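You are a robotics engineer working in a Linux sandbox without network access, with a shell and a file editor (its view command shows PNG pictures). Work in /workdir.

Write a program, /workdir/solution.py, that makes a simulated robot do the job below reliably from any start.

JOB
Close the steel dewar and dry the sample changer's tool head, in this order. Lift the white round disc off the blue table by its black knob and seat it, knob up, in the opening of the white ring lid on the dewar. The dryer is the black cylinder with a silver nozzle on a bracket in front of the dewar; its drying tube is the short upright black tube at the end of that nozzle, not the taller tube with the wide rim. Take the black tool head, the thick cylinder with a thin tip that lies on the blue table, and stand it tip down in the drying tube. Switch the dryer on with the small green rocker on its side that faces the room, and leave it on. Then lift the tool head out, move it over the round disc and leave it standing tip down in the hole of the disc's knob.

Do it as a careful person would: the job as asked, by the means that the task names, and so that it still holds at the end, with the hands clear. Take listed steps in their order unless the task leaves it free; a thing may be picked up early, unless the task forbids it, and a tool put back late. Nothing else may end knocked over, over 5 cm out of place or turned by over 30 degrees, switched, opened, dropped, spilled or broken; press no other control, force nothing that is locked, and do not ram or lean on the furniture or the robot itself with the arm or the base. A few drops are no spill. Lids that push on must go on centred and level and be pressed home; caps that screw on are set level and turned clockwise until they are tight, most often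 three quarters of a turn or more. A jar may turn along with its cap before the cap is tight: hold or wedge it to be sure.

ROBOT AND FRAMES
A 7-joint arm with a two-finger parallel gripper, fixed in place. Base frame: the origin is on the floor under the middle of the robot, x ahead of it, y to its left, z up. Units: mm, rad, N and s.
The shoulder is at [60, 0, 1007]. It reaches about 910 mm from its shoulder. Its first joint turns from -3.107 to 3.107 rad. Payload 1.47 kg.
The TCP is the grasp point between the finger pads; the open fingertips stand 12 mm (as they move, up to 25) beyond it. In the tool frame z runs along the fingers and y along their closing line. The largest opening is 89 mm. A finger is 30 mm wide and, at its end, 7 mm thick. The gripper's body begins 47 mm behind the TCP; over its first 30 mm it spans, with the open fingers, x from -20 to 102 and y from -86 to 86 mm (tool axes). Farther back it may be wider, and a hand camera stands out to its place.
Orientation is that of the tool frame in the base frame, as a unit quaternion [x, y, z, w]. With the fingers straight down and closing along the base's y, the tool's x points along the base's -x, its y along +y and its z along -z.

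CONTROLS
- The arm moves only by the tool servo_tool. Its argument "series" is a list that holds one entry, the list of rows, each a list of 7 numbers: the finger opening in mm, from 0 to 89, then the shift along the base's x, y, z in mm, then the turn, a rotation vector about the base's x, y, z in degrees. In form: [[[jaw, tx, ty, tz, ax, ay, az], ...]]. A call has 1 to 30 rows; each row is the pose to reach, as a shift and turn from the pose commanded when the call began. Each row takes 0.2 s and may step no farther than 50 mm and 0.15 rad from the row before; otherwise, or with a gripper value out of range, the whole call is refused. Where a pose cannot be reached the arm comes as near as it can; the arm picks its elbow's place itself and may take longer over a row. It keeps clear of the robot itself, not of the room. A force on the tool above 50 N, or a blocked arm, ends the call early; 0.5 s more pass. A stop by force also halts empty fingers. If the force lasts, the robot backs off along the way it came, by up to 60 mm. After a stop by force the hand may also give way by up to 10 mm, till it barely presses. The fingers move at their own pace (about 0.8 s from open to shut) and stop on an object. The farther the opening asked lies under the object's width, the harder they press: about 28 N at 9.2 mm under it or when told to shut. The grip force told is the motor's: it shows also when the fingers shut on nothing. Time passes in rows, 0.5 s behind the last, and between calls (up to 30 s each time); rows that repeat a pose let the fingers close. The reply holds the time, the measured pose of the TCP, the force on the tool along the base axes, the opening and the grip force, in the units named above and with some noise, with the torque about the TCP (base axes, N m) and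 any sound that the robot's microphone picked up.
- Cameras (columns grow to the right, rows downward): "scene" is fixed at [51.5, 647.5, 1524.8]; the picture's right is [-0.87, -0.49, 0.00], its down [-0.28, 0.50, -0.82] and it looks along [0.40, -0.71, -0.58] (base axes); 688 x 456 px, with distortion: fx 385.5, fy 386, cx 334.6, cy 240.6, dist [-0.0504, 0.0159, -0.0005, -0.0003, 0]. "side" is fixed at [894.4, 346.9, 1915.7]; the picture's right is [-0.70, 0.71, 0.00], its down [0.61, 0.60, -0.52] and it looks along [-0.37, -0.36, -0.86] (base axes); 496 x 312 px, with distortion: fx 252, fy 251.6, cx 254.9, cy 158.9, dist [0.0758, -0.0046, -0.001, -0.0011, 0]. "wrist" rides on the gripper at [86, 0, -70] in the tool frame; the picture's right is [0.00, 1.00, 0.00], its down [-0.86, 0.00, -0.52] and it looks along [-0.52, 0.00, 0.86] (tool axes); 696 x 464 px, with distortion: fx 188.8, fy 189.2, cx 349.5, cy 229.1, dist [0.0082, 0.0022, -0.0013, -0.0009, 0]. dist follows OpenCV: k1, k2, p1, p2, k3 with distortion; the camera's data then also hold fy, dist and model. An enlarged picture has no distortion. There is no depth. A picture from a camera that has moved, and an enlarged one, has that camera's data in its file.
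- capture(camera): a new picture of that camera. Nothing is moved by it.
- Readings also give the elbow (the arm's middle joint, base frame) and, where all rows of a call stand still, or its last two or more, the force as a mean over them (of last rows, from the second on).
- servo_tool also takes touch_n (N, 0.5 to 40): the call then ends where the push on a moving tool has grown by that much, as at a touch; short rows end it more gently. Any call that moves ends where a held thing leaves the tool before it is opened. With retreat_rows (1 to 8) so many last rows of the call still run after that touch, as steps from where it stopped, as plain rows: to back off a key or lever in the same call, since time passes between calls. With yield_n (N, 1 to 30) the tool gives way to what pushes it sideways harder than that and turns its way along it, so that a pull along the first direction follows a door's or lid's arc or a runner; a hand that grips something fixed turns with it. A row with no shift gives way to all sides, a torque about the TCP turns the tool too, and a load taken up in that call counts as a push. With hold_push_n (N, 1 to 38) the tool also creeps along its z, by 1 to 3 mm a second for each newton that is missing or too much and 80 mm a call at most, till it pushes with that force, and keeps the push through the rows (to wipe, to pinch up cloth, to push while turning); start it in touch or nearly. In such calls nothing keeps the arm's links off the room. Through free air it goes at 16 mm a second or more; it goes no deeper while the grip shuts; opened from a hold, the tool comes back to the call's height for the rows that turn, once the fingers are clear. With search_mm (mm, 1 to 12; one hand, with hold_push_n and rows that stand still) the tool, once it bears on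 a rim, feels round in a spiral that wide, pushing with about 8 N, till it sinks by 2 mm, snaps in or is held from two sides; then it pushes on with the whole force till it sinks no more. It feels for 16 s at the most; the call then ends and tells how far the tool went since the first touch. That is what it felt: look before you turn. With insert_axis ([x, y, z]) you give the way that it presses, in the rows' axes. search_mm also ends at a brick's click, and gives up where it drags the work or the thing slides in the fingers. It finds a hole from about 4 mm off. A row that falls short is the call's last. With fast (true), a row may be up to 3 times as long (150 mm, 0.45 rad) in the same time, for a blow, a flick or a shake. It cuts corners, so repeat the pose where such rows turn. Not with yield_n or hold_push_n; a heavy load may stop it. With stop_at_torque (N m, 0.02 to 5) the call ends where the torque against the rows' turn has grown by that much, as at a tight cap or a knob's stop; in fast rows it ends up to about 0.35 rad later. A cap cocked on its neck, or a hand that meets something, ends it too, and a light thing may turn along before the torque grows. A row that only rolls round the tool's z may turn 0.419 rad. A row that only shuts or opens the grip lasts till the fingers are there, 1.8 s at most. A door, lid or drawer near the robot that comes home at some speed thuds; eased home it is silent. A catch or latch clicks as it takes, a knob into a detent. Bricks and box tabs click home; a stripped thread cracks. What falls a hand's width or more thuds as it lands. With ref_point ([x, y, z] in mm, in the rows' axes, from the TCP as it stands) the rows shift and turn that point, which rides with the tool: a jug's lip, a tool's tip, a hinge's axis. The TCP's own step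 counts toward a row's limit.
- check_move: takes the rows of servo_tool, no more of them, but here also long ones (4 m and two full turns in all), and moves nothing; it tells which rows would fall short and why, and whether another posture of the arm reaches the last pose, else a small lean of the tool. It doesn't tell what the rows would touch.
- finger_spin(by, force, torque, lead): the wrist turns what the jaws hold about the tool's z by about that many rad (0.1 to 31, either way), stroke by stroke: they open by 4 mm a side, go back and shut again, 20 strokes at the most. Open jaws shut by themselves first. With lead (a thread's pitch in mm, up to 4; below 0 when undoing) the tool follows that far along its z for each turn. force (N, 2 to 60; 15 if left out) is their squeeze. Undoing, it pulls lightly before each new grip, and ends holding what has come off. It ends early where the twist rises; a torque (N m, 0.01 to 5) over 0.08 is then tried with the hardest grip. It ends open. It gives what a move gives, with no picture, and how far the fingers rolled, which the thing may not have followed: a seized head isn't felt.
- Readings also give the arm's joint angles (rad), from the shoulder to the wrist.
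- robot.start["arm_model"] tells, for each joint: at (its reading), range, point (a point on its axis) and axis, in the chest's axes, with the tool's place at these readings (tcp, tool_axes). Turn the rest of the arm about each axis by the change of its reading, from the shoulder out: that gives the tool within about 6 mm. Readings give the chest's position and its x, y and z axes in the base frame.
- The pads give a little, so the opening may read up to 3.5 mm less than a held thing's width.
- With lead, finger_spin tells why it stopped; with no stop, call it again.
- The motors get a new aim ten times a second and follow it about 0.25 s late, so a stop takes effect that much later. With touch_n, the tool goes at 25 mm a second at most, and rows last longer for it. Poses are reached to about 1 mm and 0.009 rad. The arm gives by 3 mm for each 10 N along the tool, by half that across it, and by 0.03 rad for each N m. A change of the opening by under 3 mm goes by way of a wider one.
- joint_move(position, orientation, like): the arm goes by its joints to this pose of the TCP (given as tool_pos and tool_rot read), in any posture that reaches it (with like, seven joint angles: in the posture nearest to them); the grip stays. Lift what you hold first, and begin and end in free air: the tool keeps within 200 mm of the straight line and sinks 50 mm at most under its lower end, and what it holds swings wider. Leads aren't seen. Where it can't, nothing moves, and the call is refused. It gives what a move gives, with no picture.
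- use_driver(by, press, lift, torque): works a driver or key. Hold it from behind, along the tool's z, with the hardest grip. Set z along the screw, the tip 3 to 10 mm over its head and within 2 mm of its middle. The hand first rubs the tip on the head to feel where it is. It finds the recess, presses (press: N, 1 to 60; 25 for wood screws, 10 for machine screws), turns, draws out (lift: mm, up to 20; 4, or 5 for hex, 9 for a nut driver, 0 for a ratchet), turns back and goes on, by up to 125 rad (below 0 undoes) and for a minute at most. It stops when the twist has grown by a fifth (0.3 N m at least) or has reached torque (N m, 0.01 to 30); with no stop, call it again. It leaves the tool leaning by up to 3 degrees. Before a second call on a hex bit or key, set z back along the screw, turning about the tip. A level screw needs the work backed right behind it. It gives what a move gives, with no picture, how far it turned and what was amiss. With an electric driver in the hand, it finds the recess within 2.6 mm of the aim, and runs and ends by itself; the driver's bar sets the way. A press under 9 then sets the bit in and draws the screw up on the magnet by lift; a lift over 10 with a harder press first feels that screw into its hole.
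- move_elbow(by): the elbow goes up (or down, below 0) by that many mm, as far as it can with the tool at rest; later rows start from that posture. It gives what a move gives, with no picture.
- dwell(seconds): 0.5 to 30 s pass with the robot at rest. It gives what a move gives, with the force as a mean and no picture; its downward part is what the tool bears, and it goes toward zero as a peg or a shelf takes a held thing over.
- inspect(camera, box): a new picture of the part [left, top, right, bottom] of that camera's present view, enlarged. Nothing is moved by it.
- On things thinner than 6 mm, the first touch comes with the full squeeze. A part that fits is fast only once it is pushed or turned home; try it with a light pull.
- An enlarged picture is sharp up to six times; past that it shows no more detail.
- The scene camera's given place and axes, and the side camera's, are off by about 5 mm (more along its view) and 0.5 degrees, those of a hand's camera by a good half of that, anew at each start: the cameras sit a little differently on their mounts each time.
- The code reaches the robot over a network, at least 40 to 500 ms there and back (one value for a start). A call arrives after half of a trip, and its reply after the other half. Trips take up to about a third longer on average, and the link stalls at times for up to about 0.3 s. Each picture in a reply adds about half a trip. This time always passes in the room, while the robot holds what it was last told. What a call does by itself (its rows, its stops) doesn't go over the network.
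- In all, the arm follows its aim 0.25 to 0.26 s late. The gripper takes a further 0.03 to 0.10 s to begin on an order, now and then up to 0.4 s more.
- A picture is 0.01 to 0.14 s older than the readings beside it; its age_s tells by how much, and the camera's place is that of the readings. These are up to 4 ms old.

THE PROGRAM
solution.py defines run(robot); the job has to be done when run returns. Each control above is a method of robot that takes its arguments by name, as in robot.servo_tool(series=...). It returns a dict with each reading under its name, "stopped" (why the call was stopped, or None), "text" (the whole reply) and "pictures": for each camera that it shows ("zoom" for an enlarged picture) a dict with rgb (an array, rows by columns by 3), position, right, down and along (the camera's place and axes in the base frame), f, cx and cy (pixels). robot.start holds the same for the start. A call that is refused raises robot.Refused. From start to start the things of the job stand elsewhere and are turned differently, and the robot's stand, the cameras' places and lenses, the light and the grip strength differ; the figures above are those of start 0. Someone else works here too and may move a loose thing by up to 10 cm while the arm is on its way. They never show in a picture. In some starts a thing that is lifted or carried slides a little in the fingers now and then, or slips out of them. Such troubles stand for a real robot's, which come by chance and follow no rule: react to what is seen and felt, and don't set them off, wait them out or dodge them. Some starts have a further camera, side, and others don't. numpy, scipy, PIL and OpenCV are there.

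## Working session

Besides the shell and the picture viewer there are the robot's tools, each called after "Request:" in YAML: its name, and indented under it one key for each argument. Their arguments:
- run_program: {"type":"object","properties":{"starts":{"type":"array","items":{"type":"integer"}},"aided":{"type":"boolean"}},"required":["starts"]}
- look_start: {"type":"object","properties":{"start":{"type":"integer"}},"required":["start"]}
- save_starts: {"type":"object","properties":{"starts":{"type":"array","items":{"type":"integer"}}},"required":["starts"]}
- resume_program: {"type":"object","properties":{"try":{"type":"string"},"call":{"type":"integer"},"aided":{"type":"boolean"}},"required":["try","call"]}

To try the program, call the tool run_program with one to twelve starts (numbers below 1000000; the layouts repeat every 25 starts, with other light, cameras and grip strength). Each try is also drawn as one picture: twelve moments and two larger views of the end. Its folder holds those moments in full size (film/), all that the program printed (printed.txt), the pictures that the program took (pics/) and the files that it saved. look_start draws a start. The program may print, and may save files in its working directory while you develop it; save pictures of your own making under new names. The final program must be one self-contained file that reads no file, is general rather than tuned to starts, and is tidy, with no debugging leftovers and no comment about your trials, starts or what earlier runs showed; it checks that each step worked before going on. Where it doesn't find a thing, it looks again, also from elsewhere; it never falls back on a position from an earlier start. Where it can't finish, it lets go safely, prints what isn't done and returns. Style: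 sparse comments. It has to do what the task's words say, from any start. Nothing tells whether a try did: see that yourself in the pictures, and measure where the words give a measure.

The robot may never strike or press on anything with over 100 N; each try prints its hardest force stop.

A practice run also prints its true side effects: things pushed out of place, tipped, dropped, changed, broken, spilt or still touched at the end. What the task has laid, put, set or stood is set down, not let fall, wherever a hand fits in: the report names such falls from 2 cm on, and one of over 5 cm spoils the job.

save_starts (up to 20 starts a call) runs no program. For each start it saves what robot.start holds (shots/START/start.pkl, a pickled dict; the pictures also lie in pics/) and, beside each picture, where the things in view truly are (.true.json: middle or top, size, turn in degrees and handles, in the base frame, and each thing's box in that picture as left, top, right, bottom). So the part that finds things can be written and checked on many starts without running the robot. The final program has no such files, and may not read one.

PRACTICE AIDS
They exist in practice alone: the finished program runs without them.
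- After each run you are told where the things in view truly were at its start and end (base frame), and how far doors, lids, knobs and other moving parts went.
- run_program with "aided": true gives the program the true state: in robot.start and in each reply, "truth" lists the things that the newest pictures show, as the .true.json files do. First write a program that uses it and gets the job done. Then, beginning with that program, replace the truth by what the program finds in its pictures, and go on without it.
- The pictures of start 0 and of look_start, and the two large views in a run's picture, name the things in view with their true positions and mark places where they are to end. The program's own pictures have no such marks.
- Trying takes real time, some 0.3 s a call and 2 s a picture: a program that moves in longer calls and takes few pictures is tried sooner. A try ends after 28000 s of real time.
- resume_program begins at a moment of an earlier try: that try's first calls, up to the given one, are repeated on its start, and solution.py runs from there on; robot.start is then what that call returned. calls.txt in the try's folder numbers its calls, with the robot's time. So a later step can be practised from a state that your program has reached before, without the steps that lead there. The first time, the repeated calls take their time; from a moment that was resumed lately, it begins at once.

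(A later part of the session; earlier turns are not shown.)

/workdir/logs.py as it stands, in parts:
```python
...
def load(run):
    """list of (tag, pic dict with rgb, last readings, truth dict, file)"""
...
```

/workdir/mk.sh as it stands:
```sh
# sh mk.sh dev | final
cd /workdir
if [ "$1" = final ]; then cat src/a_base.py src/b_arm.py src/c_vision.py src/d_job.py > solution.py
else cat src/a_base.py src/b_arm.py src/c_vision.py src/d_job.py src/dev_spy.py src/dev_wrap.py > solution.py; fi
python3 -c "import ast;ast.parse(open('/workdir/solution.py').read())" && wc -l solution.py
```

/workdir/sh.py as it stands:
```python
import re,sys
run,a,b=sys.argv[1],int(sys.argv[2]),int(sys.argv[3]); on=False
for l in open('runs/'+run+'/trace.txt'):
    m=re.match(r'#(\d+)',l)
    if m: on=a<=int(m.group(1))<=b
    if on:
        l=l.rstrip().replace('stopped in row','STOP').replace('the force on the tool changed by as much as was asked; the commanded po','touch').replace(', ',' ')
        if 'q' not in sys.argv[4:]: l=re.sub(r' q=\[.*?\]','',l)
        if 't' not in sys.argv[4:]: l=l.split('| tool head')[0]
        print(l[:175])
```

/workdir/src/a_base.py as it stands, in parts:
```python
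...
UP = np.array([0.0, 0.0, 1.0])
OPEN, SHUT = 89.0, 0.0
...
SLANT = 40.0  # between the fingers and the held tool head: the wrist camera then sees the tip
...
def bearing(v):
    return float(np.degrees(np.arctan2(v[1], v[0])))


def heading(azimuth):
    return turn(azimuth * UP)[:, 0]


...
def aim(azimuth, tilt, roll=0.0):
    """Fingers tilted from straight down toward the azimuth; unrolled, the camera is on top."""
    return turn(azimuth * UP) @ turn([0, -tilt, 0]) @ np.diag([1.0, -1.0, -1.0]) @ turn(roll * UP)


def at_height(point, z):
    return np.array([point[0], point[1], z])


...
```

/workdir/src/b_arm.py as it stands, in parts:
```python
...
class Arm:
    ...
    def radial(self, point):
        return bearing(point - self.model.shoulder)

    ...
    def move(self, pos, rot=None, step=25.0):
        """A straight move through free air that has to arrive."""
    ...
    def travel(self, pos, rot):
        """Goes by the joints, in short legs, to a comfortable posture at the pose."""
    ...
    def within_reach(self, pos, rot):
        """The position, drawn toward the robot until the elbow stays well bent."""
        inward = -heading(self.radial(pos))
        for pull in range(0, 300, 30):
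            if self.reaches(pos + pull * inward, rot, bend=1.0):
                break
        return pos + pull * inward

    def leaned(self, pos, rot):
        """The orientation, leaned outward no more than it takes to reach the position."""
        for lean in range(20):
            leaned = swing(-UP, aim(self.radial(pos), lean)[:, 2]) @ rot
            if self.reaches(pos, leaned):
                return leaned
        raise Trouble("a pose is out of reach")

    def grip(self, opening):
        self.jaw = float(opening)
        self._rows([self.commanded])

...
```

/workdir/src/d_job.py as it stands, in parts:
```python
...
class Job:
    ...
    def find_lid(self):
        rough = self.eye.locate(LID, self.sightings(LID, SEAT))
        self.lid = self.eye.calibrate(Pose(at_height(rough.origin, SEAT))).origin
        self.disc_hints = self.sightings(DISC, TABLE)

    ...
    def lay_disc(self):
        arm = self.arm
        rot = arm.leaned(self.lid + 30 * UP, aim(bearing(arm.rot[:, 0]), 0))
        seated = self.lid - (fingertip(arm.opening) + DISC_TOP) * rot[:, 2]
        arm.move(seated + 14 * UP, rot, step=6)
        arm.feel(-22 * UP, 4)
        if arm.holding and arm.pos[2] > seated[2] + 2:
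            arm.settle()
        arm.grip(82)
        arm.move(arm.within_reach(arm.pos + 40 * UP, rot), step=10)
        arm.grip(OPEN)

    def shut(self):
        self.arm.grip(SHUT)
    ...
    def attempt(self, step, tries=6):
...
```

Request:
resume_program:
  try: "031_start24"
  call: 78
  aided: true

```text
start 24: the program ran to its end; ended at 204 s after 25 calls; force stops 0; side effects: tool head is still touched; picture: runs/033_start24/film.png
truly, at the start (base frame, mm): round disc middle [612.0, 239.0, 815.0], turned -111.0 degrees; ring lid seat top [629.0, -168.0, 1008.0], turned -90.0 degrees; tool head middle [602.0, 472.0, 825.0], turned -90.0 degrees; drying tube top [385.0, -554.0, 882.0], turned -90.0 degrees; dryer switch middle [347.0, -398.0, 863.0], turned to 12.0 degrees (shut 12.0, open -12.0); disc port top [612.0, 239.0, 786.0], turned -111.0 degrees; ring lid middle [629.0, -168.0, 1005.0], turned -90.0 degrees
truly, at the end (base frame, mm): round disc middle [626.0, -168.0, 1023.0], turned -108.0 degrees; ring lid seat top [626.0, -168.0, 1008.0], turned -89.0 degrees; tool head middle [384.0, -563.0, 1181.0], turned -68.0 degrees; drying tube top [385.0, -554.0, 882.0], turned -90.0 degrees; dryer switch middle [347.0, -398.0, 863.0], turned to 12.0 degrees (shut 12.0, open -12.0); disc port top [626.0, -168.0, 994.0], turned -108.0 degrees
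truly, parts that move: dryer switch turns from 12 (shut) to -12 (open) degrees: 12 at the start, 12 to 12 on the way, 12 at the end; right mirror knob turns from -150 (shut) to 150 (open) degrees: 40 at the start, 40 to 40 on the way, 40 at the end; goniometer turntable turns from -16 (shut) to 16 (open) degrees: 0 at the start, 0 to 0 on the way, 0 at the end; cream cable tag turns from -70 (shut) to 70 (open) degrees: -0 at the start, -0 to -0 on the way, -0 at the end; yellow cable tag turns from -70 (shut) to 70 (open) degrees: 0 at the start, 0 to 0 on the way, 0 at the end
178.5 [697.2, -99.9, 1258.5] 56.0 27.5 [0.0, 0.4, -4.6]  (50, array([43., -1., 66.]))
180.5 [672.5, -137.1, 1258.1] 56.0 28.2 [0.7, 0.4, -3.9]  (46, array([44., -0., 66.]))
182.6 [646.2, -175.1, 1257.8] 56.0 27.8 [-0.2, 0.2, -4.4]  (42, array([43., -0., 65.]))
184.6 [620.8, -212.9, 1258.0] 56.0 27.7 [-0.5, -0.6, -3.2]  (37, array([44., -1., 66.]))
187.3 [593.7, -250.8, 1260.5] 56.0 27.9 [0.2, 0.1, -4.8]  (33, array([43., -0., 66.]))
189.2 [566.2, -288.9, 1258.6] 56.0 28.6 [0.4, 0.4, -4.3]  (28, array([44., -1., 66.]))
191.2 [539.0, -325.8, 1257.6] 56.0 27.6 [0.7, -0.3, -4.1]  (24, array([44., -1., 67.]))
193.1 [513.8, -363.4, 1258.1] 56.0 27.9 [-0.3, -0.3, -2.9]  (20, array([43., -1., 67.]))
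195.1 [486.7, -401.9, 1258.8] 56.0 27.7 [1.2, 0.3, -2.9]  (16, array([44., -1., 65.]))
197.1 [463.8, -439.5, 1257.2] 56.0 27.7 [0.3, 0.0, -3.8]  (12, array([43., -0., 66.]))
199.0 [435.8, -477.0, 1257.6] 56.0 27.5 [-0.3, -0.6, -3.9]  (9, array([43., -1., 66.]))
200.9 [409.4, -515.1, 1258.3] 56.0 27.8 [0.0, 0.4, -4.3]  (8, array([44., -0., 66.]))
202.9 [382.7, -554.3, 1259.3] 56.0 28.2 [-0.8, 0.3, -3.1]  (9, array([44., -0., 66.]))
```

```bash
cd /workdir && ls runs/032_start24/film runs/032_start24/pics; cat runs/032_start24/calls.txt | tail -5; python3 montage.py 2>&1 | head -5; cat montage.py
```

```text
runs/032_start24/film:
00_0s.png
01_11s.png
02_28s.png
03_42s.png
04_54s.png
05_67s.png
06_87s.png
07_100s.png
08_130s.png
09_145s.png
10_163s.png
11_183s.png

runs/032_start24/pics:
102_wrist.json
102_wrist.png
104_wrist.json
104_wrist.png
77 175.7 s servo_tool
78 178.5 s joint_move
79 178.8 s capture
80 182.3 s joint_move
81 182.7 s capture
Traceback (most recent call last):
  File "/workdir/montage.py", line 12, in <module>
    montage(sys.argv[4:],sys.argv[1],int(sys.argv[2]),float(sys.argv[3]))
                         ~~~~~~~~^^^
IndexError: list index out of range
import sys,cv2,numpy as np
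def montage(files,out,cols=2,scale=1.0):
    ims=[cv2.imread(f) if isinstance(f,str) else f for f in files]
    ims=[cv2.resize(i,None,fx=scale,fy=scale,interpolation=cv2.INTER_AREA if scale<1 else cv2.INTER_CUBIC) for i in ims]
    h=max(i.shape[0] for i in ims); w=max(i.shape[1] for i in ims)
    rows=(len(ims)+cols-1)//cols
    M=np.zeros((rows*h,cols*w,3),np.uint8)
    for k,i in enumerate(ims):
        M[k//cols*h:k//cols*h+i.shape[0],k%cols*w:k%cols*w+i.shape[1]]=i
    cv2.imwrite(out,M)
if __name__=='__main__':
    montage(sys.argv[4:],sys.argv[1],int(sys.argv[2]),float(sys.argv[3]))
```

```bash
cd /workdir && cat > solution.py <<'E'
import numpy as np
from scipy.spatial.transform import Rotation as R, Slerp
def look(robot,last):
    o=robot.inspect(camera='wrist',box=[250,100,450,300])
    t={t['name']:t for t in o['truth']}.get('tool head')
    r=R.from_quat(last['tool_rot']).as_matrix()
    print(last['t'],last['tool_pos'],last['opening'],last['gripper_force'],last['ft_force'],(last.get('stopped')or'')[:40], t and (t['tilt'],np.round((np.array(t['centre'])-last['tool_pos'])@r,0)))
def run(robot):
    o=robot.start
    p0=np.array(o['tool_pos']); r0=R.from_quat(o['tool_rot'])
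    p1=np.array([384.5,-553.6,1260.0]); r1=R.from_quat([0.6017022289675494, 0.721787121812915, -0.21900170123581517, 0.2627090278165746])
    s=Slerp([0,1],R.concatenate([r0,r1]))
    c=np.array([60,0,0]); a0=np.arctan2(p0[1],p0[0]-60); a1=np.arctan2(p1[1],p1[0]-60)
    P=lambda f: np.array([60+643*np.cos(a0+f*(a1-a0)),643*np.sin(a0+f*(a1-a0)),1259])
    def servo(f0,f1,n):
        rows=[[0,*(P(f)-P(f0)),*(s(f)*s(f0).inv()).as_rotvec(degrees=True)] for f in np.linspace(f0,f1,n+1)[1:]]
        return robot.servo_tool(series=[np.array(rows).tolist()])
    def joint(f): return robot.joint_move(position=P(f).tolist(),orientation=s(f).as_quat().tolist())
    for name,m in [('servo24',lambda:servo(0,1,24)),('servo24',lambda:servo(1,0,24)),('servo13',lambda:servo(0,1,14)),('servo13',lambda:servo(1,0,14)),('joint',lambda:joint(1)),('joint',lambda:joint(0)),('joint',lambda:joint(1)),('joint',lambda:joint(0))]:
        o=m(); print(name,end=' ')
        look(robot,o)
        if o['stopped']: break
E
```

```text
(no output)
```

Request:
resume_program:
  try: "031_start24"
  call: 78
  aided: true

```text
start 24: the program ran to its end; ended at 213 s after 16 calls; force stops 0; side effects: tool head is still touched; picture: runs/034_start24/film.png
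truly, at the start (base frame, mm): round disc middle [612.0, 239.0, 815.0], turned -111.0 degrees; ring lid seat top [629.0, -168.0, 1008.0], turned -90.0 degrees; tool head middle [602.0, 472.0, 825.0], turned -90.0 degrees; drying tube top [385.0, -554.0, 882.0], turned -90.0 degrees; dryer switch middle [347.0, -398.0, 863.0], turned to 12.0 degrees (shut 12.0, open -12.0); disc port top [612.0, 239.0, 786.0], turned -111.0 degrees; ring lid middle [629.0, -168.0, 1005.0], turned -90.0 degrees
truly, at the end (base frame, mm): round disc middle [626.0, -168.0, 1023.0], turned -108.0 degrees; ring lid seat top [626.0, -168.0, 1008.0], turned -89.0 degrees; tool head middle [766.0, -74.0, 1194.0], turned -85.0 degrees; drying tube top [385.0, -554.0, 882.0], turned -90.0 degrees; dryer switch middle [347.0, -398.0, 863.0], turned to 12.0 degrees (shut 12.0, open -12.0); disc port top [626.0, -168.0, 994.0], turned -108.0 degrees; ring lid middle [626.0, -168.0, 1005.0], turned -89.0 degrees; small spot lamp middle [848.0, 34.0, 943.0], turned -90.0 degrees; right mirror knob middle [945.0, 96.0, 1033.0], turned to 40.0 degrees (shut -150.0, open 150.0); goniometer turntable middle [997.0, -74.0, 994.0], turned to 0.0 degrees (shut -16.0, open 16.0); spot lamp lead middle [799.0, 59.0, 883.0]; cream cable tag middle [618.0, -4.0, 834.0], turned to -0.0 degrees (shut -70.0, open 70.0); yellow cable tag middle [631.0, 2.0, 825.0], turned to 0.0 degrees (shut -70.0, open 70.0)
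truly, parts that move: dryer switch turns from 12 (shut) to -12 (open) degrees: 12 at the start, 12 to 12 on the way, 12 at the end; right mirror knob turns from -150 (shut) to 150 (open) degrees: 40 at the start, 40 to 40 on the way, 40 at the end; goniometer turntable turns from -16 (shut) to 16 (open) degrees: 0 at the start, 0 to 0 on the way, 0 at the end; cream cable tag turns from -70 (shut) to 70 (open) degrees: -0 at the start, -0 to -0 on the way, -0 at the end; yellow cable tag turns from -70 (shut) to 70 (open) degrees: 0 at the start, 0 to 0 on the way, 0 at the end
servo24 184.2 [388.0, -556.0, 1256.8] 56.0 28.3 [-0.3, 0.3, -4.1]  (7, array([45., -1., 65.]))
servo24 191.1 [697.2, -98.5, 1256.5] 56.0 27.8 [0.5, 0.3, -4.4]  (49, array([49., -1., 80.]))
servo13 195.3 [388.4, -556.9, 1256.6] 56.0 27.6 [0.6, 0.2, -4.0]  (10, array([49., -2., 81.]))
servo13 199.4 [693.2, -101.6, 1255.3] 56.0 28.0 [-0.5, 0.3, -5.0]  (49, array([49., -1., 80.]))
joint 202.7 [384.6, -555.0, 1259.2] 56.0 28.2 [-0.5, 0.4, -3.5]  (10, array([48., -2., 81.]))
joint 205.8 [696.2, -98.5, 1258.3] 56.0 28.3 [1.4, 1.5, -3.9]  (49, array([48., -1., 80.]))
joint 209.0 [385.1, -554.7, 1259.3] 56.0 27.6 [0.7, 0.8, -4.0]  (10, array([51., -1., 85.]))
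joint 212.1 [695.9, -99.1, 1258.5] 56.0 28.5 [-1.0, -0.7, -4.8]  (49, array([51., -1., 84.]))
```

```bash
cd /workdir && python3 - <<'E'
s=open('src/d_job.py').read()
old="""        arm.grip(82)
        arm.move(arm.within_reach(arm.pos + 40 * UP, rot), step=10)
        arm.grip(OPEN)
"""
new="""        arm.grip(82)
        above = arm.pos + 40 * UP
        arm.move(above, arm.leaned(above, rot), step=10)
        arm.grip(OPEN)
"""
assert old in s
open('src/d_job.py','w').write(s.replace(old,new))
E
cat > src/exp12.py <<'E'

def _run(robot):
    job = Job(robot); arm = job.arm; T = robot.truth
    job.find_lid()
    job.along_table = bearing(job.disc_hints[0].origin - job.lid)
    job.along_table = 90 + 45 * round((job.along_table - 90) / 45)
    job.attempt(job.take_tool)
    def look():
        o = robot.inspect(camera='wrist', box=[250, 100, 450, 300])
        t = {t['name']: t for t in o['truth']}.get('tool head')
        return '(%.0f,%.0f,t%d)' % (*((np.array(t['centre']) - arm.pos) @ arm.rot)[[0, 2]], t['tilt']) if t else '?'
    out = [look()]
    a, b = (at_height(job.lid + d * heading(job.along_table), 1120) for d in (700, 400))
    mid = (a + b) / 2
    rot = aim(arm.radial(mid) - 20, SLANT, 180)
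    try:
        arm.move(at_height(arm.pos, 1100)); out.append(look())
        arm.travel(a, rot); out.append(look())
        for k in range(12):
            mode = k % 2
            for p in (b, a):
                if mode: arm.travel(p, rot)
                else: arm.move(p, rot)
            out.append('sj'[mode] + look())
    except Trouble as e:
        out.append('LOST')
    print('grip', max(e['out'].get('gripper_force', 0) for e in robot.log), *out)
E
sh mk.sh dev; cat src/exp12.py >> solution.py
```

```text
907 solution.py
```

Request:
run_program:
  starts: [24,22,10,11,12,13]
  aided: true

```text
start 24: the program ran to its end; ended at 100 s after 40 calls; force stops 0; side effects: tool head on the floor; picture: runs/035_start24/film.png
truly, at the start (base frame, mm): round disc middle [612.0, 239.0, 815.0], turned -111.0 degrees; ring lid seat top [629.0, -168.0, 1008.0], turned -90.0 degrees; tool head middle [602.0, 472.0, 825.0], turned -90.0 degrees; drying tube top [385.0, -554.0, 882.0], turned -90.0 degrees; dryer switch middle [347.0, -398.0, 863.0], turned to 12.0 degrees (shut 12.0, open -12.0); disc port top [612.0, 239.0, 786.0], turned -111.0 degrees; ring lid middle [629.0, -168.0, 1005.0], turned -90.0 degrees
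truly, at the end (base frame, mm): round disc middle [612.0, 239.0, 815.0], turned -111.0 degrees; ring lid seat top [629.0, -168.0, 1008.0], turned -90.0 degrees; tool head middle [214.0, 595.0, 23.0], turned -158.0 degrees; drying tube top [385.0, -554.0, 882.0], turned -90.0 degrees; disc port top [612.0, 239.0, 786.0], turned -111.0 degrees; left shutter lamp middle [852.0, 327.0, 885.0], turned -90.0 degrees; left mirror knob middle [940.0, 312.0, 1039.0], turned to 0.0 degrees (shut -150.0, open 150.0); x-ray lamp middle [814.0, 250.0, 885.0], turned -90.0 degrees; right shutter lamp middle [799.0, 174.0, 885.0], turned -90.0 degrees
truly, parts that move: dryer switch turns from 12 (shut) to -12 (open) degrees: 12 at the start, 12 to 12 on the way, 12 at the end; cream cable tag turns from -70 (shut) to 70 (open) degrees: -0 at the start, -0 to -0 on the way, -0 at the end; yellow cable tag turns from -70 (shut) to 70 (open) degrees: 0 at the start, 0 to 0 on the way, 0 at the end; right mirror knob turns from -150 (shut) to 150 (open) degrees: 40 at the start, 40 to 40 on the way, 40 at the end; left mirror knob turns from -150 (shut) to 150 (open) degrees: 0 at the start, 0 to 0 on the way, 0 at the end
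grip 28.2 (50,59,t83) (50,59,t83) (50,59,t0) s(53,65,t1) j(155,169,t8) LOST

start 22: the program ran to its end; ended at 133 s after 58 calls; force stops 0; side effects: tool head on the floor; picture: runs/035_start22/film.png
truly, at the start (base frame, mm): round disc middle [255.0, 583.0, 815.0], turned -31.0 degrees; ring lid seat top [528.0, 291.0, 1008.0], turned -45.0 degrees; tool head middle [56.0, 724.0, 825.0], turned -45.0 degrees; drying tube top [628.0, -154.0, 882.0], turned -45.0 degrees; dryer switch middle [491.0, -71.0, 863.0], turned to 12.0 degrees (shut 12.0, open -12.0); disc port top [255.0, 583.0, 786.0], turned -31.0 degrees; ring lid middle [528.0, 291.0, 1005.0], turned -45.0 degrees
truly, at the end (base frame, mm): round disc middle [255.0, 583.0, 815.0], turned -31.0 degrees; ring lid seat top [528.0, 291.0, 1008.0], turned -45.0 degrees; tool head middle [-208.0, 533.0, 23.0], turned 37.0 degrees; drying tube top [628.0, -154.0, 882.0], turned -45.0 degrees; dryer switch middle [491.0, -71.0, 863.0], turned to 12.0 degrees (shut 12.0, open -12.0); disc port top [255.0, 583.0, 786.0], turned -31.0 degrees; left shutter lamp middle [336.0, 798.0, 885.0], turned -45.0 degrees; left mirror knob middle [408.0, 851.0, 1039.0], turned to 0.0 degrees (shut -150.0, open 150.0); x-ray lamp middle [363.0, 717.0, 885.0], turned -45.0 degrees; right shutter lamp middle [406.0, 652.0, 885.0], turned -45.0 degrees
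truly, parts that move: dryer switch turns from 12 (shut) to -12 (open) degrees: 12 at the start, 12 to 12 on the way, 12 at the end; right mirror knob turns from -150 (shut) to 150 (open) degrees: 40 at the start, 40 to 40 on the way, 40 at the end; left mirror knob turns from -150 (shut) to 150 (open) degrees: 0 at the start, 0 to 0 on the way, 0 at the end; yellow cable tag turns from -70 (shut) to 70 (open) degrees: 0 at the start, 0 to 0 on the way, 0 at the end
grip 28.4 (39,69,t69) (38,70,t68) (39,69,t15) s(39,70,t15) j(38,70,t15) s(40,71,t15) j(47,75,t12) s(46,74,t13) j(52,78,t11) s(56,81,t10) j(64,89,t8) LOST

start 10: the program ran to its end; ended at 55 s after 26 calls; force stops 0; side effects: tool head is still touched; picture: runs/035_start10/film.png
truly, at the start (base frame, mm): round disc middle [679.0, 184.0, 815.0], turned 111.0 degrees; ring lid seat top [679.0, -168.0, 1008.0], turned -90.0 degrees; tool head middle [652.0, 472.0, 825.0], turned -90.0 degrees; drying tube top [435.0, -553.0, 882.0], turned -90.0 degrees; dryer switch middle [397.0, -397.0, 863.0], turned to 12.0 degrees (shut 12.0, open -12.0); disc port top [679.0, 184.0, 786.0], turned 111.0 degrees
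truly, at the end (base frame, mm): round disc middle [679.0, 184.0, 815.0], turned 111.0 degrees; ring lid seat top [679.0, -168.0, 1008.0], turned -90.0 degrees; tool head middle [649.0, 468.0, 1059.0], turned -130.0 degrees; drying tube top [435.0, -553.0, 882.0], turned -90.0 degrees; dryer switch middle [397.0, -397.0, 863.0], turned to 12.0 degrees (shut 12.0, open -12.0); disc port top [679.0, 184.0, 786.0], turned 111.0 degrees; x-ray lamp middle [864.0, 250.0, 885.0], turned -90.0 degrees; left shutter lamp middle [902.0, 327.0, 885.0], turned -90.0 degrees; right shutter lamp middle [849.0, 174.0, 885.0], turned -90.0 degrees; left mirror knob middle [990.0, 313.0, 1039.0], turned to 0.0 degrees (shut -150.0, open 150.0)
truly, parts that move: dryer switch turns from 12 (shut) to -12 (open) degrees: 12 at the start, 12 to 12 on the way, 12 at the end; right mirror knob turns from -150 (shut) to 150 (open) degrees: 40 at the start, 40 to 40 on the way, 40 at the end; left mirror knob turns from -150 (shut) to 150 (open) degrees: 0 at the start, 0 to 0 on the way, 0 at the end; yellow cable tag turns from -70 (shut) to 70 (open) degrees: 0 at the start, 0 to 0 on the way, 0 at the end; cream cable tag turns from -70 (shut) to 70 (open) degrees: -0 at the start, -0 to -0 on the way, -0 at the end
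grip 21.0 (45,63,t76) (25,75,t53) LOST

start 11: the program ran to its end; ended at 115 s after 44 calls; force stops 0; side effects: none; picture: runs/035_start11/film.png
truly, at the start (base frame, mm): round disc middle [647.0, 237.0, 815.0], turned -177.0 degrees; ring lid seat top [629.0, -168.0, 1008.0], turned -90.0 degrees; tool head middle [602.0, 472.0, 825.0], turned -90.0 degrees; drying tube top [385.0, -554.0, 882.0], turned -90.0 degrees; dryer switch middle [347.0, -398.0, 863.0], turned to 12.0 degrees (shut 12.0, open -12.0); disc port top [647.0, 237.0, 786.0], turned -177.0 degrees; ring lid middle [629.0, -168.0, 1005.0], turned -90.0 degrees
truly, at the end (base frame, mm): round disc middle [647.0, 237.0, 815.0], turned -177.0 degrees; ring lid seat top [629.0, -168.0, 1008.0], turned -90.0 degrees; tool head middle [622.0, 579.0, 818.0], turned 4.0 degrees; drying tube top [385.0, -554.0, 882.0], turned -90.0 degrees; disc port top [647.0, 237.0, 786.0], turned -177.0 degrees; left shutter lamp middle [852.0, 327.0, 885.0], turned -90.0 degrees; left mirror knob middle [940.0, 312.0, 1039.0], turned to 0.0 degrees (shut -150.0, open 150.0); x-ray lamp middle [814.0, 250.0, 885.0], turned -90.0 degrees; right shutter lamp middle [799.0, 174.0, 885.0], turned -90.0 degrees
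truly, parts that move: dryer switch turns from 12 (shut) to -12 (open) degrees: 12 at the start, 12 to 12 on the way, 12 at the end; cream cable tag turns from -70 (shut) to 70 (open) degrees: -0 at the start, -0 to -0 on the way, -0 at the end; yellow cable tag turns from -70 (shut) to 70 (open) degrees: 0 at the start, 0 to 0 on the way, 0 at the end; right mirror knob turns from -150 (shut) to 150 (open) degrees: 40 at the start, 40 to 40 on the way, 40 at the end; left mirror knob turns from -150 (shut) to 150 (open) degrees: 0 at the start, 0 to 0 on the way, 0 at the end
grip 28.2 (52,60,t83) (51,61,t83) (52,60,t0) s(52,60,t0) j(52,60,t1) s(58,68,t0) LOST

start 12: the program ran to its end; ended at 55 s after 25 calls; force stops 0; side effects: none; picture: runs/035_start12/film.png
truly, at the start (base frame, mm): round disc middle [677.0, 153.0, 815.0], turned -31.0 degrees; ring lid seat top [679.0, -218.0, 1008.0], turned -90.0 degrees; tool head middle [652.0, 422.0, 825.0], turned -90.0 degrees; drying tube top [435.0, -604.0, 882.0], turned -90.0 degrees; disc port top [677.0, 153.0, 786.0], turned -31.0 degrees
truly, at the end (base frame, mm): round disc middle [677.0, 153.0, 815.0], turned -31.0 degrees; ring lid seat top [679.0, -218.0, 1008.0], turned -90.0 degrees; tool head middle [641.0, 459.0, 819.0], turned -66.0 degrees; drying tube top [435.0, -604.0, 882.0], turned -90.0 degrees; disc port top [677.0, 153.0, 786.0], turned -31.0 degrees; x-ray lamp middle [864.0, 200.0, 885.0], turned -90.0 degrees; left shutter lamp middle [902.0, 277.0, 885.0], turned -90.0 degrees; right shutter lamp middle [849.0, 123.0, 885.0], turned -90.0 degrees; left mirror knob middle [990.0, 262.0, 1039.0], turned to 0.0 degrees (shut -150.0, open 150.0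); lamp lead middle [938.0, 219.0, 809.0]
truly, parts that move: cream cable tag turns from -70 (shut) to 70 (open) degrees: -0 at the start, -0 to -0 on the way, -0 at the end; yellow cable tag turns from -70 (shut) to 70 (open) degrees: 0 at the start, 0 to 0 on the way, 0 at the end; dryer switch turns from 12 (shut) to -12 (open) degrees: 12 at the start, 12 to 12 on the way, 12 at the end; right mirror knob turns from -150 (shut) to 150 (open) degrees: 40 at the start, 40 to 40 on the way, 40 at the end; left mirror knob turns from -150 (shut) to 150 (open) degrees: 0 at the start, 0 to 0 on the way, 0 at the end
grip 27.6 (50,60,t83) LOST

start 13: the program ran to its end; ended at 170 s after 68 calls; force stops 0; side effects: tool head is still touched; picture: runs/035_start13/film.png
truly, at the start (base frame, mm): round disc middle [605.0, 170.0, 815.0], turned -171.0 degrees; ring lid seat top [629.0, -218.0, 1008.0], turned -90.0 degrees; tool head middle [602.0, 422.0, 825.0], turned -90.0 degrees; drying tube top [385.0, -604.0, 882.0], turned -90.0 degrees; disc port top [605.0, 170.0, 786.0], turned -171.0 degrees; ring lid middle [629.0, -218.0, 1005.0], turned -90.0 degrees
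truly, at the end (base frame, mm): round disc middle [605.0, 170.0, 815.0], turned -171.0 degrees; ring lid seat top [629.0, -218.0, 1008.0], turned -90.0 degrees; tool head middle [628.0, 479.0, 1041.0], turned 22.0 degrees; drying tube top [385.0, -604.0, 882.0], turned -90.0 degrees; disc port top [605.0, 170.0, 786.0], turned -171.0 degrees; left shutter lamp middle [852.0, 277.0, 885.0], turned -90.0 degrees; left mirror knob middle [940.0, 262.0, 1039.0], turned to 0.0 degrees (shut -150.0, open 150.0); x-ray lamp middle [814.0, 200.0, 885.0], turned -90.0 degrees; right shutter lamp middle [799.0, 124.0, 885.0], turned -90.0 degrees
truly, parts that move: yellow cable tag turns from -70 (shut) to 70 (open) degrees: 0 at the start, 0 to 0 on the way, 0 at the end; dryer switch turns from 12 (shut) to -12 (open) degrees: 12 at the start, 12 to 12 on the way, 12 at the end; right mirror knob turns from -150 (shut) to 150 (open) degrees: 40 at the start, 40 to 40 on the way, 40 at the end; left mirror knob turns from -150 (shut) to 150 (open) degrees: 0 at the start, 0 to 0 on the way, 0 at the end; cream cable tag turns from -70 (shut) to 70 (open) degrees: -0 at the start, -0 to -0 on the way, -0 at the end
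grip 28.3 (52,59,t83) (51,59,t83) (52,60,t0) s(52,59,t0) j(52,59,t0) s(51,60,t0) j(52,59,t1) s(52,60,t0) j(52,60,t1) s(52,60,t1) j(52,58,t0) s(53,61,t0) j(52,60,t1) s(53,60,t1) j(52,60,t0)
```

```bash
cd /workdir && python3 sh.py 035_start12 18 26 t; echo; python3 sh.py 035_start10 21 26 t; echo;  python3 sh.py 035_start24 33 40 t; echo; python3 sh.py 035_start11 40 44 t; grep -n 'take_tool' -A14 runs/030_start12/trace.txt | head -30 | cut -c1-150
```

```text
#18 inspect measure-head | round disc [677.0 153.0 815.0] t0 y-31.0 | tool head [652.0 422.0 825.0] t83 y-90.0
      BEST measure q=0.77 [692.5 446.2 815.2] tilt 83.0 az 32
#19 servo t=46 p=[587.6 379.8 833.8] F=[-0.1 0.0 -0.3] o=88.9
#20 inspect measure-head | round disc [677.0 153.0 815.0] t0 y-31.0 | tool head [652.0 422.0 825.0] t83 y-90.0
      BEST measure q=0.75 [693.0 445.9 815.2] tilt 83.1 az 32
#21 servo t=48 p=[587.8 379.7 833.8] F=[0.6 -1.4 -0.4] o=55.6
#22 servo t=51 p=[587.6 380.4 893.8] F=[-0.3 1.5 -3.1] o=55.6
#23 dwell t=52 p=[587.7 380.4 893.6] F=[0.8 -0.5 -3.7] o=55.6
#24 inspect start | round disc [677.0 153.0 815.0] t0 y-31.0 | tool head [653.0 422.0 884.0] t83 y-90.0
#25 servo t=55 p=[587.9 380.6 1031.3] F=[0.6 -0.6 2.6] o=0.0 STOP 8: the held thing left the tool; the commanded pose is now the measured one ['heard: thud']

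#21 servo t=48 p=[588.0 430.0 832.4] F=[-0.7 1.6 -0.4] o=55.9
#22 servo t=51 p=[588.8 428.7 891.5] F=[-0.4 -0.8 -4.5] o=55.9
#23 dwell t=52 p=[588.9 428.7 891.3] F=[-0.1 -0.6 -4.1] o=55.9
#24 inspect start | round disc [679.0 184.0 815.0] t0 y111.0 | tool head [653.0 470.0 876.0] t76 y-111.0
#25 servo t=55 p=[590.7 430.7 1097.5] F=[-0.7 0.6 -4.0] o=55.9
#26 inspect start | round disc [679.0 184.0 815.0] t0 y111.0 | tool head [649.0 468.0 1060.0] t53 y-130.0

#33 inspect start | round disc [612.0 239.0 815.0] t0 y-111.0 | tool head [629.0 532.0 1042.0] t0 y25.0
#34 servo t=89 p=[626.8 231.7 1124.0] F=[1.2 -0.1 -3.9] o=55.9
#35 servo t=93 p=[629.2 531.7 1120.8] F=[1.2 0.4 -3.5] o=55.9
#36 inspect start | round disc [612.0 239.0 815.0] t0 y-111.0 | tool head [630.0 531.0 1037.0] t1 y25.0
#37 joint t=96 p=[628.8 231.6 1119.8] F=[0.3 0.5 -4.0] o=55.9
#38 joint t=99 p=[628.3 532.1 1122.3] F=[0.6 -0.3 0.2] o=55.9  ['heard: thud']
#39 inspect start | round disc [612.0 239.0 815.0] t0 y-111.0 | tool head [618.0 532.0 893.0] t8 y28.0
#40 servo t=100 p=[628.8 532.2 1119.9] F=[0.2 0.4 0.7] o=0.0 STOP 1: the held thing left the tool; the commanded pose is now the measured one ['heard: thud thud']

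#40 servo t=105 p=[627.3 230.8 1119.7] F=[-0.3 0.5 -2.8] o=55.9
#41 servo t=108 p=[628.7 531.9 1119.7] F=[0.9 -1.1 -3.3] o=55.9
#42 inspect start | round disc [647.0 237.0 815.0] t0 y-177.0 | tool head [628.0 531.0 1030.0] t0 y25.0
#43 joint t=111 p=[628.9 231.1 1118.7] F=[-0.3 0.0 -4.2] o=55.9
#44 joint t=115 p=[629.8 530.8 1121.4] F=[-0.5 -0.4 -0.4] o=0.0 the held thing left the tool; the commanded pose is now the measured one ['heard: thud thud']
63:>> take_tool
64->> locate-head
65-#44 joint t=95 p=[673.8, -128.0, 1112.2] F=[-1.1, -0.7, 0.3] o=88.2 q=[-0.14, 0.07, -0.03, 1.79, -0.24, 0.68, 0.38]  
66-#45 joint t=96 p=[592.6, 333.8, 1115.0] F=[-0.4, -0.5, 0.6] o=88.2 q=[0.46, 0.08, 0.11, 1.78, -0.02, 0.68, 0.02]  
67-#46 capture locate-head | round disc [676.0, -217.0, 1023.0] t0 y-30.0 | tool head [652.0, 422.0, 825.0] t83 y-90.0
68-#47 inspect measure-head | round disc [676.0, -217.0, 1023.0] t0 y-30.0 | tool head [652.0, 422.0, 825.0] t83 y-90.0
69-      BEST measure q=0.73 [692.1, 445.8, 815.9] tilt 82.9 az 32
70-#48 joint t=104 p=[541.0, 350.9, 1160.3] F=[-0.7, -0.2, 0.6] o=88.2 q=[0.49, -0.11, 0.15, 1.94, -0.08, 0.56, 0.14]  
71-#49 servo t=106 p=[541.3, 351.9, 892.5] F=[-1.2, -0.3, -0.4] o=88.2 q=[1.03, 0.33, -0.57, 2.21, -1.02, -0.21, 1.07]  
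72-#50 inspect measure-head | round disc [676.0, -217.0, 1023.0] t0 y-30.0 | tool head [652.0, 422.0, 825.0] t83 y-90.0
73-      BEST measure q=0.80 [692.7, 445.9, 815.2] tilt 82.9 az 32
74-#51 servo t=112 p=[588.2, 380.7, 833.4] F=[-1.1, 0.2, -0.5] o=88.2 q=[0.95, 0.62, -0.51, 1.99, -0.92, -0.29, 1.07]  
75-#52 inspect measure-head | round disc [676.0, -217.0, 1023.0] t0 y-30.0 | tool head [652.0, 422.0, 825.0] t83 y-90.0
76-      BEST measure q=0.70 [692.8, 445.9, 815.1] tilt 83.0 az 32
77-#53 servo t=114 p=[588.0, 381.0, 835.0] F=[-0.1, -0.2, 1.9] o=55.9 q=[0.94, 0.61, -0.51, 1.99, -0.92, -0.3, 1.07]  
--
120:>> take_tool
121-#88 servo t=192 p=[282.7, -441.1, 1258.1] F=[1.3, 0.5, 0.5] o=88.8 q=[-1.23, -0.24, -0.2, 1.79, 0.88, 1.28, -1.35]  
122-#89 joint t=195 p=[421.8, -538.2, 1259.7] F=[0.3, 0.1, 0.4] o=88.8 q=[-0.91, 0.22, 0.04, 1.21, -0.35, 1.1, -2.6]  
123-#90 servo t=197 p=[421.7, -538.1, 1075.3] F=[-0.4, 0.0, 0.3] o=88.8 q=[-0.91, 0.16, -0.02, 1.8, -0.51, 0.6, -2.35]  
124-#91 inspect standing_tool | round disc [676.0, -217.0, 1023.0] t0 y-30.0 | tool head [433.0, -602.0, 975.0] t0 y-67.0
125-      BEST standing_tool q=0.95 [434.8, -602.5, 928.5] tilt 0.2 az 143
126-#92 servo t=201 p=[433.6, -600.1, 1053.7] F=[0.4, -1.0, 1.0] o=88.8 q=[-0.95, 0.36, -0.02, 1.59, -0.46, 0.58, -2.44]  
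127-#93 servo t=203 p=[433.8, -599.9, 1053.5] F=[0.3, -0.2, 0.6] o=55.9 q=[-0.95, 0.36, -0.02, 1.59, -0.46, 0.58, -2.44]  
128-#94 servo t=206 p=[433.6, -600.6, 1113.0] F=[-0.2, -0.3, -3.6] o=55.9 q=[-0.96, 0.35, 0.0, 1.45, -0.39, 0.73, -2.52]  
129-#95 dwell t=207 p=[433.6, -600.6, 1112.7] F=[0.9, -0.3, -3.5] o=55.9 q=[-0.96, 0.35, 0.0, 1.45, -0.4, 0.73, -2.52]  
130->> insert_tool
131-#96 servo t=210 p=[418.5, -575.0, 1259.6] F=[-0.4, 0.4, -3.6] o=55.9 q=[-0.94, 0.35, 0.02, 1.03, -0.31, 1.13, -2.66]  
132-#97 joint t=212 p=[676.6, -216.8, 1258.7] F=[-0.4, -0.1, -4.7] o=55.9 q=[-0.26, 0.22, 0.01, 1.21, -0.31, 1.08, -2.65]  
133-#98 dwell t=214 p=[676.0, -218.2, 1259.4] F=[1.2, -0.7, -3.1] o=55.9 q=[-0.26, 0.23, 0.01, 1.2, -0.31, 1.08, -2.65]  
```

```bash
cd /workdir && python3 - <<'E'
import pickle,glob
L=pickle.load(open('runs/035_start24/log.pkl','rb'))
print(L[38]['out']['text'])
# any reading, while told shut on a load, with a low grip force
for run in sorted(glob.glob('runs/0[23]*')):
    try: L=pickle.load(open(run+'/log.pkl','rb'))
    except Exception: continue
    prev=None
    for i,e in enumerate(L):
        o=e['out']
        if 'gripper_force' not in o: continue
        if prev and prev['gripper_force']>18 and 50<prev['opening']<76 and abs(o['opening']-prev['opening'])<5 and o['gripper_force']<0.8*prev['gripper_force']:
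            print(run,i,e['call'],prev['opening'],o['opening'],prev['gripper_force'],o['gripper_force'],o['ft_force'])
        prev=o
E
```

```text
2.31 times; it has an f, cx and cy of its own
runs/026_start2 324 servo_tool 70.7 66.1 21.8 0.2 [-0.8, -0.2, -0.1]
runs/035_start24 37 joint_move 55.9 55.9 28.2 0.1 [0.6, -0.3, 0.2]
```

```bash
cd /workdir && python3 - <<'E'
import pickle,glob
L=pickle.load(open('runs/035_start24/log.pkl','rb'))
for i in (36,37,39): print(i,L[i]['call'],L[i]['out']['text'],'\n')
L=pickle.load(open('runs/026_start2/log.pkl','rb'))
for i in (323,324,325): print(i,L[i]['call'],L[i]['out']['text'],'\n')
E
```

```text
36 joint_move t: 96.0
tool_pos: [628.8, 231.6, 1119.8]
tool_rot: [-0.114, 0.933, 0.041, 0.34]
ft_force: [0.3, 0.5, -4.0]
ft_torque: [0.02, 0.0, 0.0]
opening: 55.9
gripper_force: 28.2
joint angles: [0.351, -0.009, 0.058, 1.911, -0.202, 0.557, -2.841]
elbow: [105.5, 20.2, 1300.3]
chest position: [0.1, -0.0, 1007.1]
chest axes: [[1.0, -0.0001, -0.0001], [0.0001, 1.0, 0.0], [0.0001, 0.0, 1.0]] 

37 joint_move t: 98.7
tool_pos: [628.3, 532.1, 1122.3]
tool_rot: [-0.113, 0.933, 0.043, 0.339]
ft_force: [0.6, -0.3, 0.2]
ft_torque: [-0.01, -0.04, -0.02]
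opening: 55.9
gripper_force: 0.1
joint angles: [0.881, 0.766, -0.077, 0.763, -0.368, 1.042, -2.449]
elbow: [212.8, 184.8, 1182.8]
chest position: [0.1, -0.0, 1007.1]
chest axes: [[1.0, 0.0002, 0.0], [-0.0002, 1.0, 0.0001], [0.0, -0.0001, 1.0]]
heard: thud 

39 servo_tool t: 100.2
tool_pos: [628.8, 532.2, 1119.9]
tool_rot: [-0.113, 0.933, 0.042, 0.34]
ft_force: [0.2, 0.4, 0.7]
ft_torque: [0.01, 0.03, 0.02]
opening: 0.0
gripper_force: 22.0
joint angles: [0.881, 0.764, -0.077, 0.773, -0.372, 1.035, -2.443]
elbow: [212.8, 184.8, 1182.8]
joints allow a turn about the tool's z of: [5.76, -0.698]
chest position: [0.1, -0.1, 1007.1]
chest axes: [[1.0, 0.0, 0.0], [0.0, 1.0, 0.0001], [0.0, -0.0001, 1.0]]
heard: thud, thud
stopped in row 1: the held thing left the tool; the commanded pose is now the measured one 

323 servo_tool t: 962.7
tool_pos: [528.6, 289.7, 1062.7]
tool_rot: [0.674, 0.739, 0.0, 0.0]
ft_force: [-0.6, -0.8, -2.1]
ft_torque: [0.0, -0.03, -0.01]
opening: 70.7
gripper_force: 21.8
joint angles: [0.503, 0.258, 0.061, 1.443, -0.016, 1.442, -1.1]
elbow: [170.2, 61.4, 1277.0]
joints allow a turn about the tool's z of: [4.189, -1.92]
chest position: [-0.2, -0.0, 1007.0]
chest axes: [[1.0, 0.0, -0.0001], [0.0, 1.0, 0.0], [0.0001, 0.0, 1.0]] 

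324 servo_tool t: 965.9
tool_pos: [528.8, 289.5, 1074.2]
tool_rot: [0.674, 0.739, -0.002, 0.0]
ft_force: [-0.8, -0.2, -0.1]
ft_torque: [0.01, -0.03, -0.05]
opening: 66.1
gripper_force: 0.2
joint angles: [0.492, 0.267, 0.073, 1.396, -0.019, 1.484, -1.098]
elbow: [169.9, 63.8, 1276.8]
joints allow a turn about the tool's z of: [4.189, -1.92]
chest position: [-0.3, -0.0, 1007.0]
chest axes: [[1.0, 0.0, 0.0001], [0.0, 1.0, 0.0], [-0.0001, 0.0, 1.0]]
stopped in row 12: the held thing left the tool; the commanded pose is now the measured one 

325 servo_tool t: 968.2
tool_pos: [529.1, 289.8, 1071.6]
tool_rot: [0.674, 0.739, -0.002, 0.0]
ft_force: [0.4, 0.2, 0.5]
mean force: [0.11, 0.06, -0.13]
ft_torque: [0.0, -0.02, 0.0]
opening: 81.8
gripper_force: 0.0
joint angles: [0.492, 0.267, 0.073, 1.405, -0.019, 1.475, -1.098]
elbow: [169.9, 63.8, 1276.8]
joints allow a turn about the tool's z of: [4.189, -1.92]
chest position: [-0.2, -0.0, 1007.0]
chest axes: [[1.0, 0.0, 0.0], [0.0, 1.0, 0.0], [0.0, 0.0, 1.0]] 
```

```bash
cd /workdir && ls runs/035_start13/pics | sed -n 1,60p | tr '\n' ' '; python3 - <<'E'
import pickle,numpy as np
S=pickle.load(open('shots/0/start.pkl','rb'))
m=S['arm_model']
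for k in m: print(k,np.round(m[k],2).tolist())
E
```

```text
000_scene.json 000_scene.png 000_side.json 000_side.png 000_wrist.json 000_wrist.png 003_wrist.json 003_wrist.png 004_zoom.json 004_zoom.png 006_zoom.json 006_zoom.png 009_zoom.json 009_zoom.png 011_zoom.json 011_zoom.png 014_zoom.json 014_zoom.png 018_wrist.json 018_wrist.png 019_zoom.json 019_zoom.png 024_zoom.json 024_zoom.png 026_zoom.json 026_zoom.png 032_zoom.json 032_zoom.png 035_zoom.json 035_zoom.png 044_zoom.json 044_zoom.png 048_zoom.json 048_zoom.png 052_zoom.json 052_zoom.png 056_zoom.json 056_zoom.png 060_zoom.json 060_zoom.png 064_zoom.json 064_zoom.png 068_zoom.json 068_zoom.png 072_zoom.json 072_zoom.png 076_zoom.json 076_zoom.png 080_zoom.json 080_zoom.png 083_zoom.json 083_zoom.png 087_zoom.json 087_zoom.png 091_zoom.json 091_zoom.png at [-0.96, -0.2, -0.08, 1.4, -0.02, 1.95, 2.1]
range [[-3.05, 3.05], [-2.02, 2.06], [-3.05, 3.05], [-0.05, 3.16], [-3.05, 3.05], [-1.66, 3.11], [-3.05, 3.05]]
point [[60.0, 0.0, 0.0], [60.0, 0.0, 0.0], [25.9, 48.2, 287.0], [51.9, 3.8, 297.5], [196.6, -247.8, 495.2], [196.6, -247.8, 495.2], [234.9, -313.4, 398.2]]
axis [[0.0, 0.0, 1.0], [0.82, 0.58, 0.0], [-0.12, 0.16, 0.98], [0.86, 0.51, 0.02], [0.47, -0.8, 0.37], [0.86, 0.5, 0.0], [0.0, 0.0, -1.0]]Traceback (most recent call last):
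  File "<stdin>", line 4, in <module>
    return _wrapfunc(a, 'round', decimals=decimals, out=out)
    return _wrapit(obj, method, *args, **kwds)
    result = getattr(arr, method)(*args, **kwds)
numpy._core._exceptions._UFuncOutputCastingError: Cannot cast ufunc 'multiply' output from dtype('float64') to dtype('bool') with casting rule 'same_kind'
```

```bash
cd /workdir && python3 montage.py v/m1.png 2 0.8 runs/035_start13/pics/019_zoom.png runs/035_start13/pics/024_zoom.png runs/035_start13/pics/026_zoom.png $(ls runs/031_start20/pics/*zoom.png | tail -1); python3 - <<'E'
import pickle,numpy as np
S=pickle.load(open('shots/0/start.pkl','rb'))
m=S['arm_model']; print(m['tcp'])
E
```

```text
[235.0, -313.3, 248.4]
```

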